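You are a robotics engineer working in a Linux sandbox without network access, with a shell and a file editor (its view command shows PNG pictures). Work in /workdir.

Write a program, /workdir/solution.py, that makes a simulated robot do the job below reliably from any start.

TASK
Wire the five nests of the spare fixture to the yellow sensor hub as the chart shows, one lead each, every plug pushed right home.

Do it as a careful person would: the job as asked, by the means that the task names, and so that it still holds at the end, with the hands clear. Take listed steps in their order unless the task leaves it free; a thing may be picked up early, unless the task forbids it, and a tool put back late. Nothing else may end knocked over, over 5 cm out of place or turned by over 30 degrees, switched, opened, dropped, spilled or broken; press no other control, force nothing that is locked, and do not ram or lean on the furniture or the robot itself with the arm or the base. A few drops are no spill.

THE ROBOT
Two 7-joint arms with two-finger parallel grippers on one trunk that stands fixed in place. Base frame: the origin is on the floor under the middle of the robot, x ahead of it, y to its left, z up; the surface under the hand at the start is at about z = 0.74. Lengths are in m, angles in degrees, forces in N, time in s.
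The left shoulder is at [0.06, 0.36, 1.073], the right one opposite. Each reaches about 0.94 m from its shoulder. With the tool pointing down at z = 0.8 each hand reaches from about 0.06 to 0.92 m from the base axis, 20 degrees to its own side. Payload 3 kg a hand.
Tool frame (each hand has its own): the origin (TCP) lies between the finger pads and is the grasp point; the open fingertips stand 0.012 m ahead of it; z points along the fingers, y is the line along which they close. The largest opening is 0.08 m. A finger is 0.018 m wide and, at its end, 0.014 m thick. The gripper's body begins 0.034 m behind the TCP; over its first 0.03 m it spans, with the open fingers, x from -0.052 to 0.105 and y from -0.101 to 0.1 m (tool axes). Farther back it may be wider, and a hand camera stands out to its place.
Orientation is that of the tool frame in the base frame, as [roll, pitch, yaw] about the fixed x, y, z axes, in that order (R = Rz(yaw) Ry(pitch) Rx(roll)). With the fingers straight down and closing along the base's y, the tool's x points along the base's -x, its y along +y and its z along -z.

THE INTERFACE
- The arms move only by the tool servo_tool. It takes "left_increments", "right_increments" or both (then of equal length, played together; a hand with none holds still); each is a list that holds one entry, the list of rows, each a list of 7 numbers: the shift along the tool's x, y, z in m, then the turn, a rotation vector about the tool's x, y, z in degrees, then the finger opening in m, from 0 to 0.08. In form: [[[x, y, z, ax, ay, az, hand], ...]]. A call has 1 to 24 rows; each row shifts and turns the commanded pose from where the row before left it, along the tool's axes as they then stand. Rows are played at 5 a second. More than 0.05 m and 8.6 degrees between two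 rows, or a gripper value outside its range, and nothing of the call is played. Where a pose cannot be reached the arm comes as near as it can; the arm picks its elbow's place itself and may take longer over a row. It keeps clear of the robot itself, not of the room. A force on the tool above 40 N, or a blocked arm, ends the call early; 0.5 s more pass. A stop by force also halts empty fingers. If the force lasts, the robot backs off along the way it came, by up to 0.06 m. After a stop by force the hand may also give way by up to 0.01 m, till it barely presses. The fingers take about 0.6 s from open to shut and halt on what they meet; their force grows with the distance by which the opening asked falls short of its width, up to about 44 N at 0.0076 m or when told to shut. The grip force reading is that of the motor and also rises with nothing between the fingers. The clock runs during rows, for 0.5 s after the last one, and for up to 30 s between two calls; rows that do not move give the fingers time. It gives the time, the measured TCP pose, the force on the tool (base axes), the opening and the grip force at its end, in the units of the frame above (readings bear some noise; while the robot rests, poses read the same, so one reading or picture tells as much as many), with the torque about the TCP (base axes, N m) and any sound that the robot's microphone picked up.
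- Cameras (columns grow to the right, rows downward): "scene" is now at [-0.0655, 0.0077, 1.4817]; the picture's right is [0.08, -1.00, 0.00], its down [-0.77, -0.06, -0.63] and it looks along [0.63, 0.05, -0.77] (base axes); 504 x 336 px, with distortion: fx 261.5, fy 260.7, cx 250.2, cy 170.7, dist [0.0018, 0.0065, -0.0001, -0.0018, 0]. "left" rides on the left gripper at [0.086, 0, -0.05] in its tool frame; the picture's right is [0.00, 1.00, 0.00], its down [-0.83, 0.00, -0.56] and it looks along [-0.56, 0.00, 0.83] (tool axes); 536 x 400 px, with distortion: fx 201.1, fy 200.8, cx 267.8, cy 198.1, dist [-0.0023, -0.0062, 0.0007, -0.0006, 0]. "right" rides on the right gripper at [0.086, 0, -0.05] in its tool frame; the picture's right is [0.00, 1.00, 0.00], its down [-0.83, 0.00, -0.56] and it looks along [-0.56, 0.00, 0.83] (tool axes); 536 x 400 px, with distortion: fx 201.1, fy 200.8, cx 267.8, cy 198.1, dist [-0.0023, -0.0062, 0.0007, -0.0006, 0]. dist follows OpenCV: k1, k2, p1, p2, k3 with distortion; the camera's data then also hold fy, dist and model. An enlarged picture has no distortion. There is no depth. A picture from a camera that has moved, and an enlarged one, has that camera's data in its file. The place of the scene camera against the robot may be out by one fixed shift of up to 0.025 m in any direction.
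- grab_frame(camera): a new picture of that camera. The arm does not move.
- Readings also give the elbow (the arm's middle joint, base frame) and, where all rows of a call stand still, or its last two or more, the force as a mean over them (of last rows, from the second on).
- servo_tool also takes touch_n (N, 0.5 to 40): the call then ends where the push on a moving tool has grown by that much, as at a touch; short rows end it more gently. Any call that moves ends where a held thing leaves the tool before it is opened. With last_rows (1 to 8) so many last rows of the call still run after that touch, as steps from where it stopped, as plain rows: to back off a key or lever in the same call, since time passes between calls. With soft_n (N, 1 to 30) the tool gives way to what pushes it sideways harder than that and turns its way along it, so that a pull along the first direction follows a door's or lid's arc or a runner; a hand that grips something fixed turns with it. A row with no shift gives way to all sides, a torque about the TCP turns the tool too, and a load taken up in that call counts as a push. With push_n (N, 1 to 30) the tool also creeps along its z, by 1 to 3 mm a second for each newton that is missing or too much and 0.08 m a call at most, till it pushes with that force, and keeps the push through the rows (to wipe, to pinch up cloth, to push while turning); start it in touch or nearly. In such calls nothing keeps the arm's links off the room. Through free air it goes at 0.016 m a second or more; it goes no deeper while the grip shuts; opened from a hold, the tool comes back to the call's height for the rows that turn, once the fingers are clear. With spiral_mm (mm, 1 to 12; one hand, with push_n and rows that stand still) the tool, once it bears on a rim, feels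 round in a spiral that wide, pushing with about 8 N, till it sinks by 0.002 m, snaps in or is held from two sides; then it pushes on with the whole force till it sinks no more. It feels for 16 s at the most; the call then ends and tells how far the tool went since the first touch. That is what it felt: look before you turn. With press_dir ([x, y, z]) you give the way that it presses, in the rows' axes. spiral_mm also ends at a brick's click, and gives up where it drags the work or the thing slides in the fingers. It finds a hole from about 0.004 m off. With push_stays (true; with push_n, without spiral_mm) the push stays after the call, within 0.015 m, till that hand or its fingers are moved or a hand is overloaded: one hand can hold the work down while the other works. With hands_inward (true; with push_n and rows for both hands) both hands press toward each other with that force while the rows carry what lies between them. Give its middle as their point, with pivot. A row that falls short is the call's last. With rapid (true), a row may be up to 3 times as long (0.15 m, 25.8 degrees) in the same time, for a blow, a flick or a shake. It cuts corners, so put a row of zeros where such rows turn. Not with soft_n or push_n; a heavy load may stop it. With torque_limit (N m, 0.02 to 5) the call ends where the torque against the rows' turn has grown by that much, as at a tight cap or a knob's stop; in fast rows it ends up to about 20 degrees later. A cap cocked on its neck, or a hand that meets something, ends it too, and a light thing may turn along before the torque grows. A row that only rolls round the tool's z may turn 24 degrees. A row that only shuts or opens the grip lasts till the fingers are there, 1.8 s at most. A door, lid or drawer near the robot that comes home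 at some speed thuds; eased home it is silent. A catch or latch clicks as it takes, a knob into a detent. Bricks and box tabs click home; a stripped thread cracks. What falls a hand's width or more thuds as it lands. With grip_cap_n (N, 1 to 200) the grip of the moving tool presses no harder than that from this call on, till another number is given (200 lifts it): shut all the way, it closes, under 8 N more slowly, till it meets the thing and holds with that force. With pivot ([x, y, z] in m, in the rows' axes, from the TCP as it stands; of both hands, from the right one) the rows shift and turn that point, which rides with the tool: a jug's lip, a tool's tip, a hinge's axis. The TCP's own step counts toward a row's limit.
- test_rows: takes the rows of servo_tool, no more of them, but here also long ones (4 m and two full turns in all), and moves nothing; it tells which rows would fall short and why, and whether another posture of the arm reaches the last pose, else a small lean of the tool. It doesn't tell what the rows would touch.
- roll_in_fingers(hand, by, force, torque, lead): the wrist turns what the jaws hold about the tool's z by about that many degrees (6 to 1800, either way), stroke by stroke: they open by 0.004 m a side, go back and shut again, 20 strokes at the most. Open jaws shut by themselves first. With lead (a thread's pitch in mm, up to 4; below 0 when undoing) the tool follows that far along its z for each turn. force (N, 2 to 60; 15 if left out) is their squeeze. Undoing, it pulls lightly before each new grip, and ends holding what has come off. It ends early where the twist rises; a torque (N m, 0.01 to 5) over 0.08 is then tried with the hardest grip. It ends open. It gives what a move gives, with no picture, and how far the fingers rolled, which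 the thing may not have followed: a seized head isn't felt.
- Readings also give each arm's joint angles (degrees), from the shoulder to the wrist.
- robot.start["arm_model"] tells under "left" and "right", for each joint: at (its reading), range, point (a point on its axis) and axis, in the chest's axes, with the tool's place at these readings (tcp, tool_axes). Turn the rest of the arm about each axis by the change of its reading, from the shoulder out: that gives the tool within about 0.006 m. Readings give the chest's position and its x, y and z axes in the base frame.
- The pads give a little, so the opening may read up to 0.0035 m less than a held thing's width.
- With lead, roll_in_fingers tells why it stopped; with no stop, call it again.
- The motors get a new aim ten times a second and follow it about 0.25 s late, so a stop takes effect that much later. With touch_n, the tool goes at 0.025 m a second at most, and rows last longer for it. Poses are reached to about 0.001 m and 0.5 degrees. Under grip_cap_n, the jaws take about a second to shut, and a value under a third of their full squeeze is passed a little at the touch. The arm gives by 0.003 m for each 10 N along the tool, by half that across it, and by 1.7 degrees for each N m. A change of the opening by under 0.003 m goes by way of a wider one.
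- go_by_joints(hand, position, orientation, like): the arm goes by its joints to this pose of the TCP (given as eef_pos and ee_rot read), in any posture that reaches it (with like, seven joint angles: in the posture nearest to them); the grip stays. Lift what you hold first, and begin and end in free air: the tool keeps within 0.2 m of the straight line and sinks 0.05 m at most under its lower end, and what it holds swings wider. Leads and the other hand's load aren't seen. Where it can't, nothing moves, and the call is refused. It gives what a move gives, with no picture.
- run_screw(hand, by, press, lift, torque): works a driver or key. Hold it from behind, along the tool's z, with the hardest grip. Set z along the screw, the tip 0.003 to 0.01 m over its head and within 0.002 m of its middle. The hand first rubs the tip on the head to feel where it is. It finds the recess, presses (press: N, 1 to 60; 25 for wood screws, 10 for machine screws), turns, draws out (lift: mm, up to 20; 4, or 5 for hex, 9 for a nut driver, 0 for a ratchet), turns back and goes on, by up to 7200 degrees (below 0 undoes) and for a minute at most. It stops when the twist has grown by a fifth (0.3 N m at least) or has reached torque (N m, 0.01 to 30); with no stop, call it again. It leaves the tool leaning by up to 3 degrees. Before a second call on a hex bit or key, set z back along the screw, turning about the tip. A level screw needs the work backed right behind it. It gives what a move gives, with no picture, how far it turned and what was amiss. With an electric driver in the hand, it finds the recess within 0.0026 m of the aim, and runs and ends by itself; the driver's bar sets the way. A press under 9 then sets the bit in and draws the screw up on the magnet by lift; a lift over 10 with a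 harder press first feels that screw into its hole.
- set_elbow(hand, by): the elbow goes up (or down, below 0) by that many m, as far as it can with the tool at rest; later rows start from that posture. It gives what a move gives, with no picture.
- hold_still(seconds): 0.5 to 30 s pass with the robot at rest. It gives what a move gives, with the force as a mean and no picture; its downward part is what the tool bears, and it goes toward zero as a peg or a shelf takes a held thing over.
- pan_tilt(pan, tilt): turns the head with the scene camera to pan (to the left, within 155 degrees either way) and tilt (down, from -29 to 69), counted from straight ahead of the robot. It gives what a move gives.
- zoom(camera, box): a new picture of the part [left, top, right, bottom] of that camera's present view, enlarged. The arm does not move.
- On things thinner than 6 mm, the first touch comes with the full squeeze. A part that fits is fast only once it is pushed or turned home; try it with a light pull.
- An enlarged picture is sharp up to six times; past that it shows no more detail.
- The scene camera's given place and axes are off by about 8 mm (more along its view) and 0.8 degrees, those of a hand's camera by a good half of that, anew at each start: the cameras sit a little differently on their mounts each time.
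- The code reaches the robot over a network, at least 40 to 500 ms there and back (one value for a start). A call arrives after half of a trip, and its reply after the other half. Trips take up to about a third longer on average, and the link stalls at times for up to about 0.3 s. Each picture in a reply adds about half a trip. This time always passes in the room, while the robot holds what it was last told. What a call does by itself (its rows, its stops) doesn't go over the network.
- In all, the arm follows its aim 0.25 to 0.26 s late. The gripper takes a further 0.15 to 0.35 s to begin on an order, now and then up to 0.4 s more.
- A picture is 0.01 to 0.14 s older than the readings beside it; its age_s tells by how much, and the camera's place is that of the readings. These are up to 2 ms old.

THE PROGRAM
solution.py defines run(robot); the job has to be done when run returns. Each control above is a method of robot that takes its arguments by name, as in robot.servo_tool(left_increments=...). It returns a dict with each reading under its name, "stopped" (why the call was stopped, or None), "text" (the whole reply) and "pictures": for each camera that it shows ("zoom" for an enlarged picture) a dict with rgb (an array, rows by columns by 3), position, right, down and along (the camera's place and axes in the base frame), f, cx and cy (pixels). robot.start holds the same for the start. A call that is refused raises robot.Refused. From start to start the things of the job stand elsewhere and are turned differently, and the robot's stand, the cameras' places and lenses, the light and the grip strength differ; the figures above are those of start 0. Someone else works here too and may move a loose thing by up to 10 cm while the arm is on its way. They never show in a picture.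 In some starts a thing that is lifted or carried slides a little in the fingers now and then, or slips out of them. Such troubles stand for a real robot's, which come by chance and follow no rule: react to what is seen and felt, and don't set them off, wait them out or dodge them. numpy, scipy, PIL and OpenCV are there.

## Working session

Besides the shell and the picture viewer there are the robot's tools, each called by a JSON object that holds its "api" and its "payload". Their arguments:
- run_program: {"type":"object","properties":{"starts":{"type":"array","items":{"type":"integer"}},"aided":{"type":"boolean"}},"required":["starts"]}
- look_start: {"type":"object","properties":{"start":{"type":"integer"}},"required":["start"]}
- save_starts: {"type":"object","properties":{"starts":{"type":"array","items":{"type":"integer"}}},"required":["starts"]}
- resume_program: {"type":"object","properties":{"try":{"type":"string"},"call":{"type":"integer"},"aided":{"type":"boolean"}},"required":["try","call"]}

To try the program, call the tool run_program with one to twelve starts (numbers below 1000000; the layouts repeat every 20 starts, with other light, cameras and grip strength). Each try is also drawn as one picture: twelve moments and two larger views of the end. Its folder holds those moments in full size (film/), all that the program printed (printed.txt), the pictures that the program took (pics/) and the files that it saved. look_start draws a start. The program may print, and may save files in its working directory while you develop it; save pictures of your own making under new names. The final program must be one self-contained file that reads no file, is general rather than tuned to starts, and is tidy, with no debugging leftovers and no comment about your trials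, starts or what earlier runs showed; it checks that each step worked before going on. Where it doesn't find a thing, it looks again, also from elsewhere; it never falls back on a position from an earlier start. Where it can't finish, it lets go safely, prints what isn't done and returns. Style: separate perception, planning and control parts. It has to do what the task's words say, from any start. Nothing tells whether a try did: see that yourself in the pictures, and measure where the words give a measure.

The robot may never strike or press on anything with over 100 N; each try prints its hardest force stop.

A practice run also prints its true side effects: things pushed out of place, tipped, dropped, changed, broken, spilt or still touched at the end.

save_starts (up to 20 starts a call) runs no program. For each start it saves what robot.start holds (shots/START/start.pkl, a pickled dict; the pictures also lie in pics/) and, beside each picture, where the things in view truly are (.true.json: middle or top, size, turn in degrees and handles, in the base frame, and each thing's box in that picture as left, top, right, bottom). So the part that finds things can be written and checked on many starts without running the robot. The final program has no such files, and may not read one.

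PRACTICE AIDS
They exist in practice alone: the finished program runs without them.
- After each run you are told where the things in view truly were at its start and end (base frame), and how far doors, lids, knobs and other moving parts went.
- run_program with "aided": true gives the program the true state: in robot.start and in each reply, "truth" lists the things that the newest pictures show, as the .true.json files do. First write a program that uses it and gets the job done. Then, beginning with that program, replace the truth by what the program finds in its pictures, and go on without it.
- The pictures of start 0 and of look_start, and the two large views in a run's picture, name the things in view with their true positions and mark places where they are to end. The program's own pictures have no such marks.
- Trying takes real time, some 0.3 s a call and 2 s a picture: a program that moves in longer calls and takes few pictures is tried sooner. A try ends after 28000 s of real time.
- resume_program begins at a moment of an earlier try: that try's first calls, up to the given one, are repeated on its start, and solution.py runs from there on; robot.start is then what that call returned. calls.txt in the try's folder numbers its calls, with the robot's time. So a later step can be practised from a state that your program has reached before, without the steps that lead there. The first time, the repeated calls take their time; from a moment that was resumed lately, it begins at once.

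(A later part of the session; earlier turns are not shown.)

View /workdir/tmp/all.png

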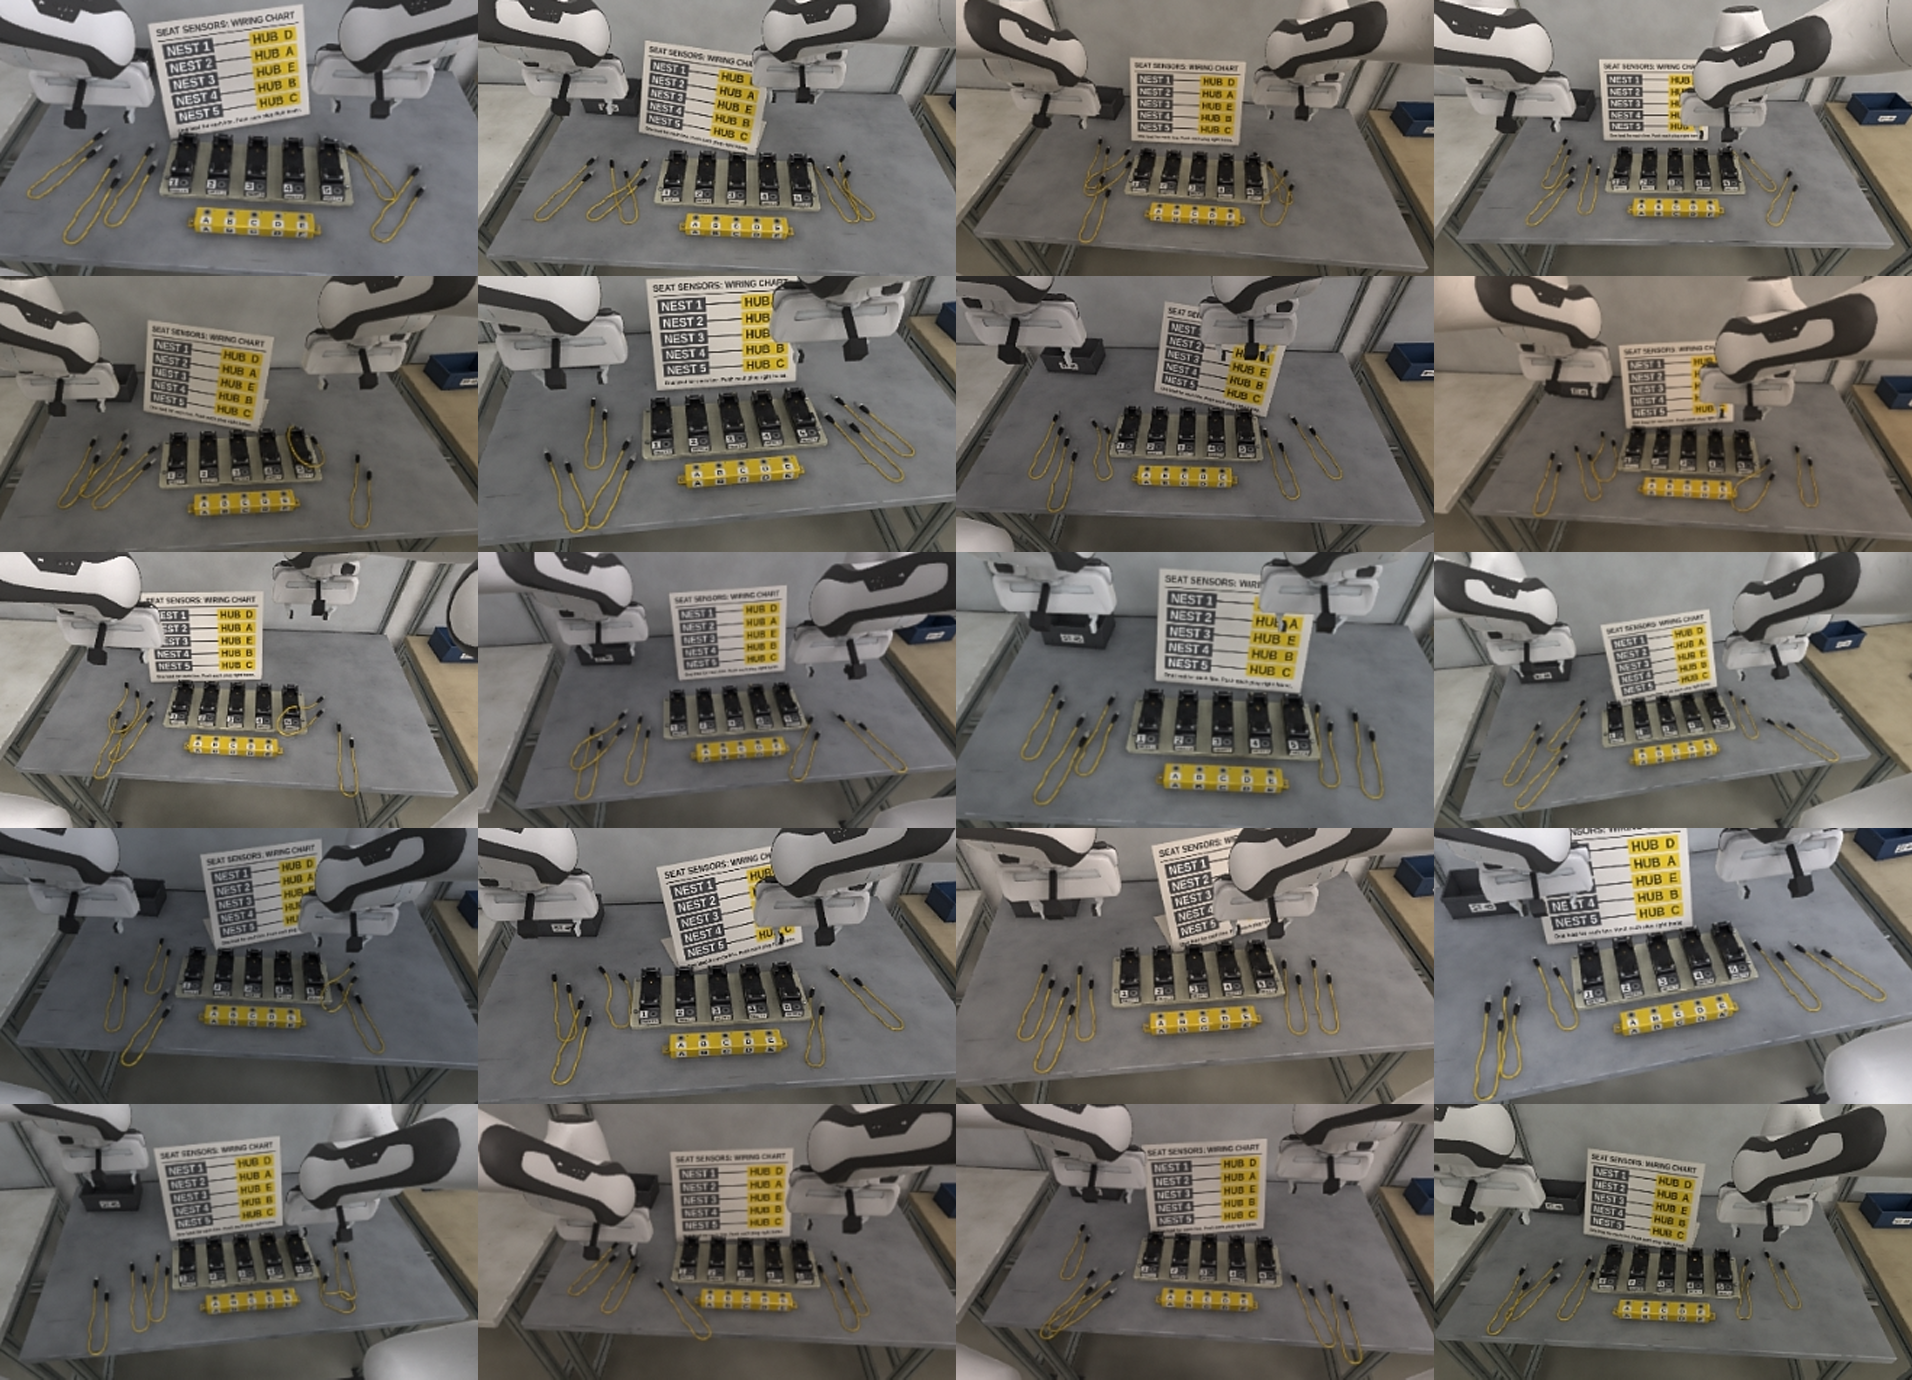

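```bash
cd /workdir; cat > mot.py <<'EOF'
import numpy as np, cv2, pickle, time
from scipy.spatial.transform import Rotation as Rot, Slerp
def rpy(r): return Rot.from_euler('xyz', r, degrees=True).as_matrix()
DOWN = rpy([180,0,180])
def Rz(a): return Rot.from_euler('z',a,degrees=True).as_matrix()
def Ry(a): return Rot.from_euler('y',a,degrees=True).as_matrix()
def Rx(a): return Rot.from_euler('x',a,degrees=True).as_matrix()
class M:
    def __init__(s, robot):
        s.r=robot; s.last=robot.start; s.gap={'left':.08,'right':.08}; s.n=0
    def pose(s,h):
        return np.array(s.last[h+'_eef_pos']), rpy(s.last[h+'_ee_rot'])
    def rows(s,h,p,R,g,step=.04,ang=7):
        p0,R0=s.pose(h)
        rv=Rot.from_matrix(R0.T@R).as_rotvec(degrees=True)
        n=int(max(1,np.ceil(np.linalg.norm(p-p0)/step),np.ceil(np.linalg.norm(rv)/ang)))
        out=[];Rc=R0
        for i in range(n):
            out.append([*(Rc.T@(p-p0)/n),*(rv/n),g]); Rc=Rc@Rot.from_rotvec(rv/n,degrees=True).as_matrix()
        return [[float(x) for x in r] for r in out]
    def go(s,h,p,R=None,g=None,step=.04,ang=7,**kw):
        if g is not None: s.gap[h]=g
        if R is None: R=s.pose(h)[1]
        p=np.array(p,float)
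        rows=s.rows(h,p,R,s.gap[h],step,ang)
        for i in range(0,len(rows),24):
            t=time.time()
            s.last=s.r.servo_tool(**{h+'_increments':[rows[i:i+24]]},**kw)
            if s.last['stopped']: break
        q,Q=s.pose(h)
        print(h,'go',np.round(p,4),'err',np.round(q-p,4),round(np.degrees(Rot.from_matrix(Q.T@R).magnitude()),2),'F',s.last[h+'_wrist_force'],'gap',s.last[h+'_finger_gap'],s.last[h+'_finger_force'],'stop',s.last['stopped'],'t',s.last['time_s'],list(s.last.get('pictures',{})))
        return s.last
    def pic(s,c,name,box=None):
        r=s.r.grab_frame(camera=c) if box is None else s.r.zoom(camera=c,box=box)
        p=list(r['pictures'].values())[0]
        cv2.imwrite(name+'.png',p['rgb'][:,:,::-1]); pickle.dump({k:v for k,v in r.items()},open(name+'.pkl','wb'))
        return p
EOF
cat > body.py <<'EOF'
def run(robot):
    m=M(robot)
    m.go('right',[0.50,-0.05,0.90],DOWN)
    print(m.last['text'])
    m.pic('right','a1')
    m.go('right',[0.56,-0.03,0.84],DOWN)
    m.pic('right','a2')
    m.pic('right','a2z',[168,60,368,260])
    m.go('right',[0.66,-0.03,0.86],DOWN)
    m.pic('right','a3')
    m.pic('right','a3z',[168,20,368,220])
    m.go('right',[0.60,-0.38,0.86],DOWN)
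    m.go('right',[0.60,-0.38,0.79],DOWN)
    m.pic('right','a4')
    m.pic('right','a4z',[168,60,368,260])
    m.go('left',[0.55,0.30,0.92],DOWN@Rz(90))
    m.go('left',[0.55,0.10,0.84],DOWN@Rz(90))
    m.pic('left','a5')
    r=m.pic('scene','s1',[100,20,400,220])
    print(r['rgb'].shape,{k:v for k,v in r.items() if k!='rgb'})
    r=m.pic('scene','s2',[200,120,330,200])
    print(r['rgb'].shape)
EOF
cat mot.py body.py > solution.py
```

```text
(no output)
```

{"api": "run_program", "payload": {"starts": [0], "aided": true}}

```text
start 0: the program ran to its end; ended at 14 s after 17 calls; force stops 0; side effects: none; picture: runs/003_start0/film.png
truly, at the start (base frame, m): sensor lead middle [0.559, 0.531, 0.743]; sensor plug middle [0.706, 0.467, 0.747], turned -119.0 degrees; sensor plug middle [0.636, 0.464, 0.747], turned -119.0 degrees; sensor lead middle [0.446, 0.417, 0.743]; sensor plug middle [0.604, 0.398, 0.747], turned -102.0 degrees; sensor plug middle [0.538, 0.376, 0.747], turned -102.0 degrees; sensor lead middle [0.497, 0.335, 0.743]; sensor plug middle [0.656, 0.313, 0.747], turned -103.0 degrees; sensor plug middle [0.589, 0.292, 0.747], turned -103.0 degrees; sensor lead middle [0.613, -0.274, 0.743]; sensor plug middle [0.727, -0.17, 0.747], turned -52.0 degrees; sensor plug middle [0.702, -0.235, 0.747], turned -52.0 degrees; sensor lead middle [0.488, -0.316, 0.743]; sensor plug middle [0.626, -0.396, 0.747], turned -126.0 degrees; sensor plug middle [0.556, -0.391, 0.747], turned -126.0 degrees
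truly, at the end (base frame, m): sensor lead middle [0.559, 0.531, 0.743]; sensor plug middle [0.706, 0.467, 0.747], turned -119.0 degrees; sensor plug middle [0.636, 0.464, 0.747], turned -119.0 degrees; sensor lead middle [0.446, 0.417, 0.743]; sensor plug middle [0.604, 0.398, 0.747], turned -102.0 degrees; sensor plug middle [0.538, 0.376, 0.747], turned -102.0 degrees; sensor lead middle [0.497, 0.335, 0.743]; sensor plug middle [0.656, 0.313, 0.747], turned -103.0 degrees; sensor plug middle [0.589, 0.292, 0.747], turned -103.0 degrees; sensor lead middle [0.613, -0.274, 0.743]; sensor plug middle [0.727, -0.17, 0.747], turned -52.0 degrees; sensor plug middle [0.702, -0.235, 0.747], turned -52.0 degrees; sensor lead middle [0.488, -0.316, 0.743]; sensor plug middle [0.626, -0.396, 0.747], turned -126.0 degrees; sensor plug middle [0.556, -0.391, 0.747], turned -126.0 degrees; wiring chart middle [0.862, 0.099, 0.873], turned -71.0 degrees
right go [ 0.5  -0.05  0.9 ] err [-0.0006  0.0009  0.0002] 0.1 F [0.7, -0.8, 0.3] gap 0.0803 0.0 stop None t 1.6 []
time_s: 1.6
left_eef_pos: [0.4609, 0.3103, 1.0242]
left_ee_rot: [180.0, 0.0, 180.0]
left_wrist_force: [-0.4, 0.2, -0.6]
left_ft_torque: [-0.01, 0.0, -0.05]
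left_finger_gap: 0.0802
left_finger_force: 0.0
left_joint angles: [3.5, -21.7, 3.5, 148.8, 1.6, 52.9, 5.8]
left_elbow: [0.0176, 0.3555, 1.3968]
right_eef_pos: [0.4994, -0.0491, 0.9002]
right_ee_rot: [-179.9, 0.0, 180.0]
right_wrist_force: [0.7, -0.8, 0.3]
right_ft_torque: [0.0, -0.04, 0.01]
right_finger_gap: 0.0803
right_finger_force: 0.0
right_joint angles: [24.4, 13.3, 10.8, 129.5, -4.2, 37.6, 38.3]
right_elbow: [0.1952, -0.2792, 1.3613]
right joints allow a turn about the tool's z of: [80.0, -280.0]
chest position: [-0.0001, -0.0001, 1.073]
chest axes: [[1.0, 0.0, 0.0001], [0.0, 1.0, 0.0001], [-0.0001, -0.0001, 1.0]]
head pan, tilt: [4.5, 50.7]
right go [ 0.56 -0.03  0.84] err [-0.0002 -0.0013 -0.0001] 0.25 F [0.4, -0.6, 0.5] gap 0.0803 0.2 stop None t 2.9 []
right go [ 0.66 -0.03  0.86] err [ 0.0014 -0.0014 -0.0012] 0.22 F [-0.3, -0.6, 0.2] gap 0.0803 0.1 stop None t 4.4 []
right go [ 0.6  -0.38  0.86] err [-0.0053  0.0007 -0.002 ] 0.47 F [0.0, 0.6, 0.5] gap 0.0803 0.1 stop None t 7.1 []
right go [ 0.6  -0.38  0.79] err [ 0.0026 -0.0007  0.0008] 0.44 F [-0.4, 0.7, 0.4] gap 0.0803 0.0 stop None t 8.1 []
left go [0.55 0.3  0.92] err [ 0.     -0.0005  0.0008] 0.14 F [-0.1, -0.1, 0.9] gap 0.0802 0.1 stop None t 11.6 []
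left go [0.55 0.1  0.84] err [ 0.0009 -0.0019 -0.006 ] 0.3 F [-1.0, 0.8, 0.1] gap 0.0802 0.1 stop None t 13.5 []
(332, 504, 3) {'position': array([-0.0654,  0.0078,  1.4817]), 'right': array([ 0.0787, -0.9969,  0.    ]), 'down': array([-0.7718, -0.0609, -0.6329]), 'along': array([ 0.6309,  0.0498, -0.7742]), 'f': 432.9, 'cx': 251.4, 'cy': 249.7, 'age_s': 0.029}
(332, 504, 3)
```

```bash
cd /workdir; ls runs/003_start0 runs/003_start0/pics; cat runs/003_start0/calls.txt; cat > mont.py <<'EOF'
import sys,cv2,numpy as np
def mont(files,out,cols=3,scale=1.0):
    ims=[cv2.imread(f) if isinstance(f,str) else f for f in files]
    ims=[cv2.resize(i,None,fx=scale,fy=scale,interpolation=cv2.INTER_CUBIC if scale>1 else cv2.INTER_AREA) for i in ims]
    H=max(i.shape[0] for i in ims);W=max(i.shape[1] for i in ims)
    R=(len(ims)+cols-1)//cols
    c=np.zeros((R*H,min(cols,len(ims))*W,3),np.uint8)
    for k,i in enumerate(ims):
        y,x=(k//cols)*H,(k%cols)*W
        c[y:y+i.shape[0],x:x+i.shape[1]]=i
        if isinstance(files[k],str): cv2.putText(c,files[k].split('/')[-1][:-4],(x+3,y+14),0,.45,(0,0,255),1)
    cv2.imwrite(out,c)
if __name__=='__main__':
    mont(sys.argv[3:],'/workdir/tmp/m.png',int(sys.argv[1]),float(sys.argv[2]))
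EOF
cd runs/003_start0; python3 ../../mont.py 3 1.2 a1.png a2.png a2z.png a3.png a3z.png a4.png a4z.png a5.png s1.png
```

```text
runs/003_start0:
a1.pkl
a1.png
a2.pkl
a2.png
a2z.pkl
a2z.png
a3.pkl
a3.png
a3z.pkl
a3z.png
a4.pkl
a4.png
a4z.pkl
a4z.png
a5.pkl
a5.png
calls.txt
film
film.png
pics
printed.txt
s1.pkl
s1.png
s2.pkl
s2.png
solution.py

runs/003_start0/pics:
000_left.json
000_left.png
000_right.json
000_right.png
000_scene.json
000_scene.png
002_right.json
002_right.png
004_right.json
004_right.png
005_zoom.json
005_zoom.png
007_right.json
007_right.png
008_zoom.json
008_zoom.png
012_right.json
012_right.png
013_zoom.json
013_zoom.png
017_left.json
017_left.png
018_zoom.json
018_zoom.png
019_zoom.json
019_zoom.png
1 1.6 s servo_tool
2 1.7 s grab_frame
3 2.9 s servo_tool
4 3.0 s grab_frame
5 3.1 s zoom
6 4.4 s servo_tool
7 4.5 s grab_frame
8 4.6 s zoom
9 7.1 s servo_tool
10 8.1 s servo_tool
11 8.2 s grab_frame
12 8.4 s zoom
13 11.6 s servo_tool
14 13.5 s servo_tool
15 13.6 s grab_frame
16 13.7 s zoom
17 13.9 s zoom
```

View /workdir/tmp/m.png

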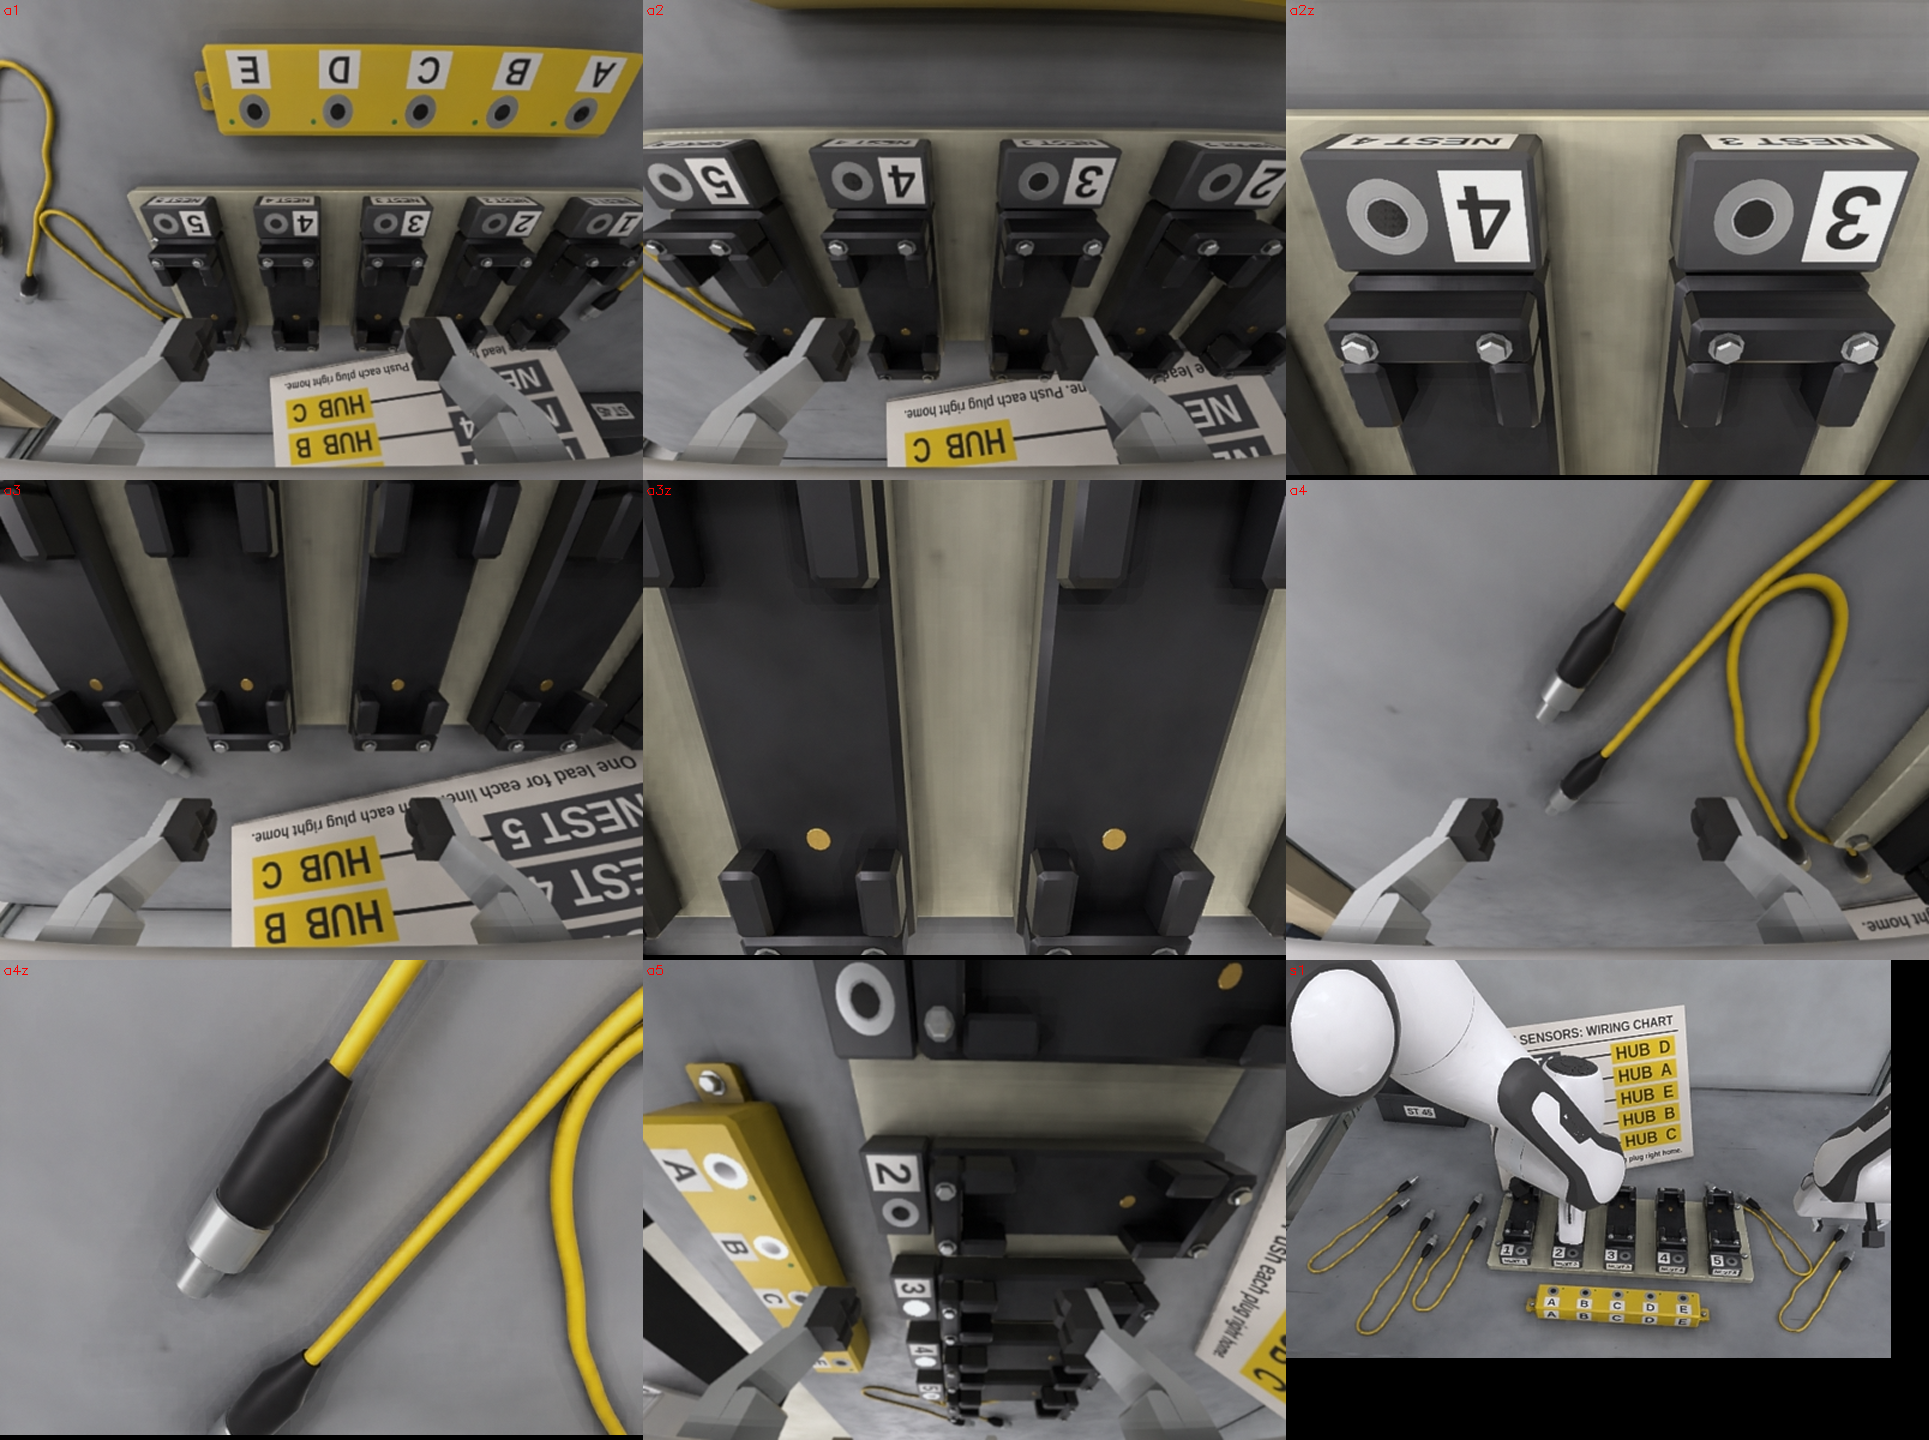

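```bash
cd /workdir; cat > geo.py <<'EOF'
import numpy as np, cv2, pickle
def load(f):
    d=pickle.load(open(f,'rb')); return list(d['pictures'].values())[0]
def K(p): return np.array([[p['f'],0,p['cx']],[0,p.get('fy',p['f']),p['cy']],[0,0,1.]])
def Rc(p): return np.array([p['right'],p['down'],p['along']],float)
def ray(p,uv):
    n=cv2.undistortPoints(np.array(uv,float).reshape(-1,1,2),K(p),np.array(p.get('dist',[0]*5),float)).reshape(-1,2)
    d=np.c_[n,np.ones(len(n))]@Rc(p); return d/np.linalg.norm(d,axis=1,keepdims=True)
def onz(p,uv,z):
    d=ray(p,uv); o=np.array(p['position']); return o+d*((z-o[2])/d[:,2])[:,None]
def proj(p,X):
    X=(np.array(X,float).reshape(-1,3)-p['position'])@Rc(p).T
    return cv2.projectPoints(X,np.zeros(3),np.zeros(3),K(p),np.array(p.get('dist',[0]*5),float))[0].reshape(-1,2)
def tri(obs):
    A=0;b=0
    for p,uv in obs:
        d=ray(p,uv)[0];P=np.eye(3)-np.outer(d,d);A=A+P;b=b+P@p['position']
    return np.linalg.solve(A,b)
def ortho(p,z,x0,x1,y0,y1,res):
    xs=np.arange(x1,x0,-res);ys=np.arange(y1,y0,-res)
    X,Y=np.meshgrid(xs,ys,indexing='ij')
    uv=proj(p,np.c_[X.ravel(),Y.ravel(),np.full(X.size,z)]).reshape(*X.shape,2).astype(np.float32)
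    return cv2.remap(p['rgb'],uv[...,0],uv[...,1],cv2.INTER_CUBIC)[:,:,::-1].copy()
EOF
python3 -c "
from geo import *
D='runs/003_start0/'
a1,a2,a2z,a3,a4z,a5=[load(D+n+'.pkl') for n in ['a1','a2','a2z','a3','a4z','a5']]
st=pickle.load(open('shots/0/start.pkl','rb'))['pictures']['right']
f=lambda x,y,c,r:((x-c*643)/1.2,(y-r*480)/1.2)
print('nest4',tri([(a1,f(276,224,0,0)),(a2,f(853,182,1,0))]))
print('nest3',tri([(a1,f(385,224,0,0)),(a2,f(1039,182,1,0))]))
print('nest5',tri([(a1,f(167,224,0,0)),(a2,f(670,182,1,0))]))
print('nest2',tri([(a1,f(495,224,0,0)),(a2,f(1223,182,1,0))]))
print('bolt',tri([(a1,f(268,263,0,0)),(a2,f(837,247,1,0))]))
print('bolt',tri([(a1,f(306,263,0,0)),(a2,f(906,247,1,0))]))
print('farbolt',tri([(a3,f(219,746,0,1)),(a2,f(881,377,1,0))]))
for u,v in zip([(255,112),(338,112),(420,112),(502,112),(582,113)],[(332,60),(376,60),(419,61),(462,61),(504,61)]):
    print('hub',tri([(a1,f(*u,0,0)),(st,v)]))
cv2.imwrite('tmp/o1.png',ortho(a4z,0.7475,0.51,0.60,-0.43,-0.35,0.0001))
cv2.imwrite('tmp/o2.png',ortho(a2z,0.777,0.50,0.59,-0.09,-0.01,0.0001))
"; python3 mont.py 2 1 tmp/o1.png tmp/o2.png
```

```text
nest4 [ 0.51942882 -0.08753257  0.77471943]
nest3 [0.51838621 0.00478333 0.77647124]
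nest5 [ 0.51814783 -0.17850838  0.77697116]
nest2 [0.51750079 0.09654684 0.77726178]
bolt [ 0.54421321 -0.09340791  0.7962733 ]
bolt [ 0.54961746 -0.06220174  0.78936413]
farbolt [ 0.67763951 -0.0978595   0.79204539]
hub [ 0.43476071 -0.0928687   0.77261649]
hub [ 0.43455497 -0.03818414  0.77157742]
hub [0.43471731 0.01705483 0.76942709]
hub [0.43378465 0.07107313 0.77098555]
hub [0.43185828 0.11049499 0.78685584]
```

View /workdir/tmp/m.png

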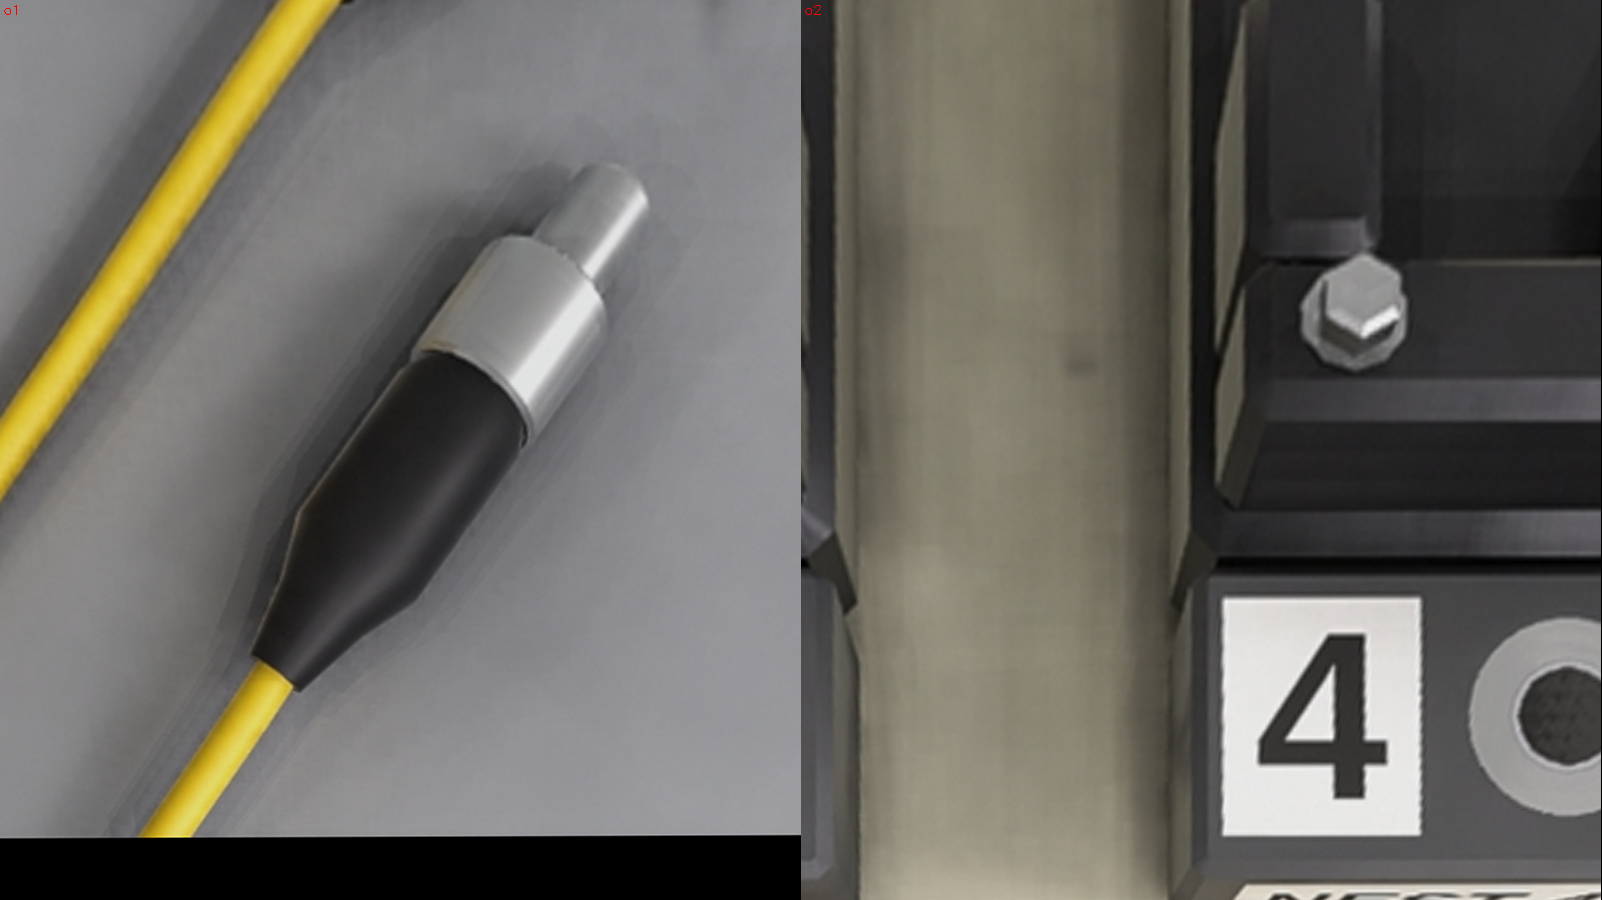

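```bash
cd /workdir; cat > body.py <<'EOF'
def run(robot):
    m=M(robot)
    m.go('left',[0.45,0.45,1.05],DOWN)
    # grasp right far plug from above
    c=np.array([0.626,-0.396,0.747]); yaw=-36
    a=Rz(yaw)@[1,0,0]
    R=Rz(yaw)@DOWN
    p=c-a*0.004
    m.go('right',p+[0,0,.06],R,g=0.035)
    m.go('right',p+[0,0,.06],R)
    m.pic('right','b0')
    m.go('right',p+[0,0,-.01],R,touch_n=4)
    print(m.last['text'])
    q=m.pose('right')[0]
    m.go('right',[p[0],p[1],q[2]+.002],R)
    m.go('right',[p[0],p[1],q[2]+.002],R,g=0.0)
    print(m.last['text'])
    m.pic('right','b1')
    m.go('right',p+[0,0,.05],R)
    m.pic('right','b2')
    m.pic('scene','b2s',[280,100,460,220])
    m.go('right',p+[-0.05,0,.15],R)
    m.pic('right','b3')
    m.pic('scene','b3s',[280,100,460,220])
    m.go('right',[0.45,-0.15,1.0],Rz(90)@DOWN)
    m.pic('right','b4')
    m.pic('scene','b4s',[180,40,450,220])
    m.go('left',[0.45,0.15,1.0],Rz(-90)@DOWN@Ry(-50))
    m.pic('left','b4l')
    m.go('right',[0.45,-0.15,1.0],DOWN)
    m.pic('left','b5l')
    m.pic('scene','b5s',[130,40,400,220])
EOF
cat mot.py body.py > solution.py
```

```text
(no output)
```

{"api": "run_program", "payload": {"starts": [0], "aided": true}}

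```text
start 0: the program ran to its end; ended at 25 s after 22 calls; force stops 0; side effects: sw lead a is still touched; picture: runs/004_start0/film.png
truly, at the start (base frame, m): sensor lead middle [0.559, 0.531, 0.743]; sensor plug middle [0.706, 0.467, 0.747], turned -119.0 degrees; sensor plug middle [0.636, 0.464, 0.747], turned -119.0 degrees; sensor lead middle [0.446, 0.417, 0.743]; sensor plug middle [0.604, 0.398, 0.747], turned -102.0 degrees; sensor plug middle [0.538, 0.376, 0.747], turned -102.0 degrees; sensor lead middle [0.497, 0.335, 0.743]; sensor plug middle [0.656, 0.313, 0.747], turned -103.0 degrees; sensor plug middle [0.589, 0.292, 0.747], turned -103.0 degrees; sensor lead middle [0.613, -0.274, 0.743]; sensor plug middle [0.727, -0.17, 0.747], turned -52.0 degrees; sensor plug middle [0.702, -0.235, 0.747], turned -52.0 degrees; sensor lead middle [0.488, -0.316, 0.743]; sensor plug middle [0.626, -0.396, 0.747], turned -126.0 degrees; sensor plug middle [0.556, -0.391, 0.747], turned -126.0 degrees
truly, at the end (base frame, m): sensor lead middle [0.559, 0.531, 0.743]; sensor plug middle [0.706, 0.467, 0.747], turned -119.0 degrees; sensor plug middle [0.636, 0.464, 0.747], turned -119.0 degrees; sensor lead middle [0.446, 0.417, 0.743]; sensor plug middle [0.604, 0.398, 0.747], turned -102.0 degrees; sensor plug middle [0.538, 0.376, 0.747], turned -102.0 degrees; sensor lead middle [0.497, 0.335, 0.743]; sensor plug middle [0.656, 0.313, 0.747], turned -103.0 degrees; sensor plug middle [0.589, 0.292, 0.747], turned -103.0 degrees; sensor lead middle [0.613, -0.274, 0.743]; sensor plug middle [0.727, -0.17, 0.747], turned -52.0 degrees; sensor plug middle [0.702, -0.235, 0.747], turned -52.0 degrees; sensor lead middle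 [0.394, -0.191, 0.831]; sensor plug middle [0.455, -0.151, 0.992], turned -91.0 degrees; sensor plug middle [0.486, -0.325, 0.748], turned -138.0 degrees; wiring chart middle [0.862, 0.099, 0.873], turned -71.0 degrees
5, -1.1]
left_ft_torque: [0.03, 0.01, -0.03]
left_finger_gap: 0.0802
left_finger_force: 0.1
left_joint angles: [-4.6, -24.7, -8.1, 147.2, -4.0, 57.4, -9.8]
left_elbow: [0.0033, 0.3685, 1.3943]
right_eef_pos: [0.6211, -0.3944, 0.7523]
right_ee_rot: [180.0, 0.0, 144.0]
right_wrist_force: [-0.5, -0.5, 1.2]
right_ft_torque: [0.0, -0.02, 0.01]
right_finger_gap: 0.0349
right_finger_force: 0.1
right_joint angles: [1.9, 35.7, -4.7, 121.8, 7.1, 22.8, 27.5]
right_elbow: [0.3112, -0.358, 1.2831]
right joints allow a turn about the tool's z of: [120.0, -280.0]
chest position: [-0.0, -0.0, 1.073]
chest axes: [[1.0, 0.0, 0.0], [0.0, 1.0, 0.0], [0.0, 0.0, 1.0]]
head pan, tilt: [4.5, 50.7]
stopped in row 2 (right hand): the force on the tool changed by as much as was asked; the commanded pose now lies on the row's line, as far along as the tool got
right go [ 0.6228 -0.3936  0.7543] err [ 0.0005 -0.0003  0.0007] 0.1 F [1.0, -0.2, -0.9] gap 0.0349 0.1 stop None t 8.9 []
right go [ 0.6228 -0.3936  0.7543] err [ 0.     -0.0001  0.0001] 0.42 F [-0.6, -0.9, -0.3] gap 0.0136 43.8 stop None t 10.2 []
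time_s: 10.2
left_eef_pos: [0.4495, 0.4503, 1.0494]
left_ee_rot: [-180.0, 0.0, 180.0]
left_wrist_force: [-0.1, -0.2, -0.7]
left_ft_torque: [-0.01, -0.03, -0.01]
left_finger_gap: 0.0802
left_finger_force: 0.1
left_joint angles: [-4.6, -24.7, -8.1, 147.2, -4.0, 57.4, -9.8]
left_elbow: [0.0033, 0.3685, 1.3943]
right_eef_pos: [0.6228, -0.3937, 0.7544]
right_ee_rot: [179.7, -0.3, 144.0]
right_wrist_force: [-0.6, -0.9, -0.3]
right_ft_torque: [0.02, -0.03, -0.01]
right_finger_gap: 0.0136
right_finger_force: 43.8
right_joint angles: [1.5, 35.5, -4.3, 121.6, 7.4, 23.2, 27.1]
right_elbow: [0.3131, -0.3596, 1.2823]
right joints allow a turn about the tool's z of: [120.0, -280.0]
chest position: [-0.0, -0.0, 1.073]
chest axes: [[1.0, 0.0, 0.0], [0.0, 1.0, 0.0], [0.0, 0.0, 1.0]]
head pan, tilt: [4.5, 50.7]
right go [ 0.6228 -0.3936  0.797 ] err [ 0.002   0.0008 -0.0014] 0.14 F [0.4, -0.4, -1.1] gap 0.0135 44.0 stop None t 11.3 []
right go [ 0.5728 -0.3936  0.897 ] err [-0.0024 -0.0013  0.    ] 0.1 F [0.6, -0.7, -0.5] gap 0.0135 44.6 stop None t 12.9 []
right go [ 0.45 -0.15  1.  ] err [-0.002   0.0032 -0.0013] 0.58 F [-0.5, 0.9, -0.8] gap 0.0135 44.3 stop None t 17.6 []
left go [0.45 0.15 1.  ] err [0.003  0.001  0.0005] 0.3 F [0.8, 0.4, 0.4] gap 0.0802 0.1 stop None t 21.4 []
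right go [ 0.45 -0.15  1.  ] err [ 0.0024 -0.0009  0.0007] 0.24 F [-0.1, -0.5, 0.6] gap 0.0133 44.4 stop None t 24.8 []
```

```bash
cd /workdir/runs/004_start0; python3 ../../mont.py 4 0.92 b0.png b1.png b2.png b2s.png b3.png b3s.png b4.png b4s.png b4l.png b5l.png b5s.png; ls film
```

```text
00_0s.png
01_0s.png
02_8s.png
03_8s.png
04_8s.png
05_13s.png
06_13s.png
07_21s.png
08_21s.png
09_21s.png
10_25s.png
11_25s.png
```

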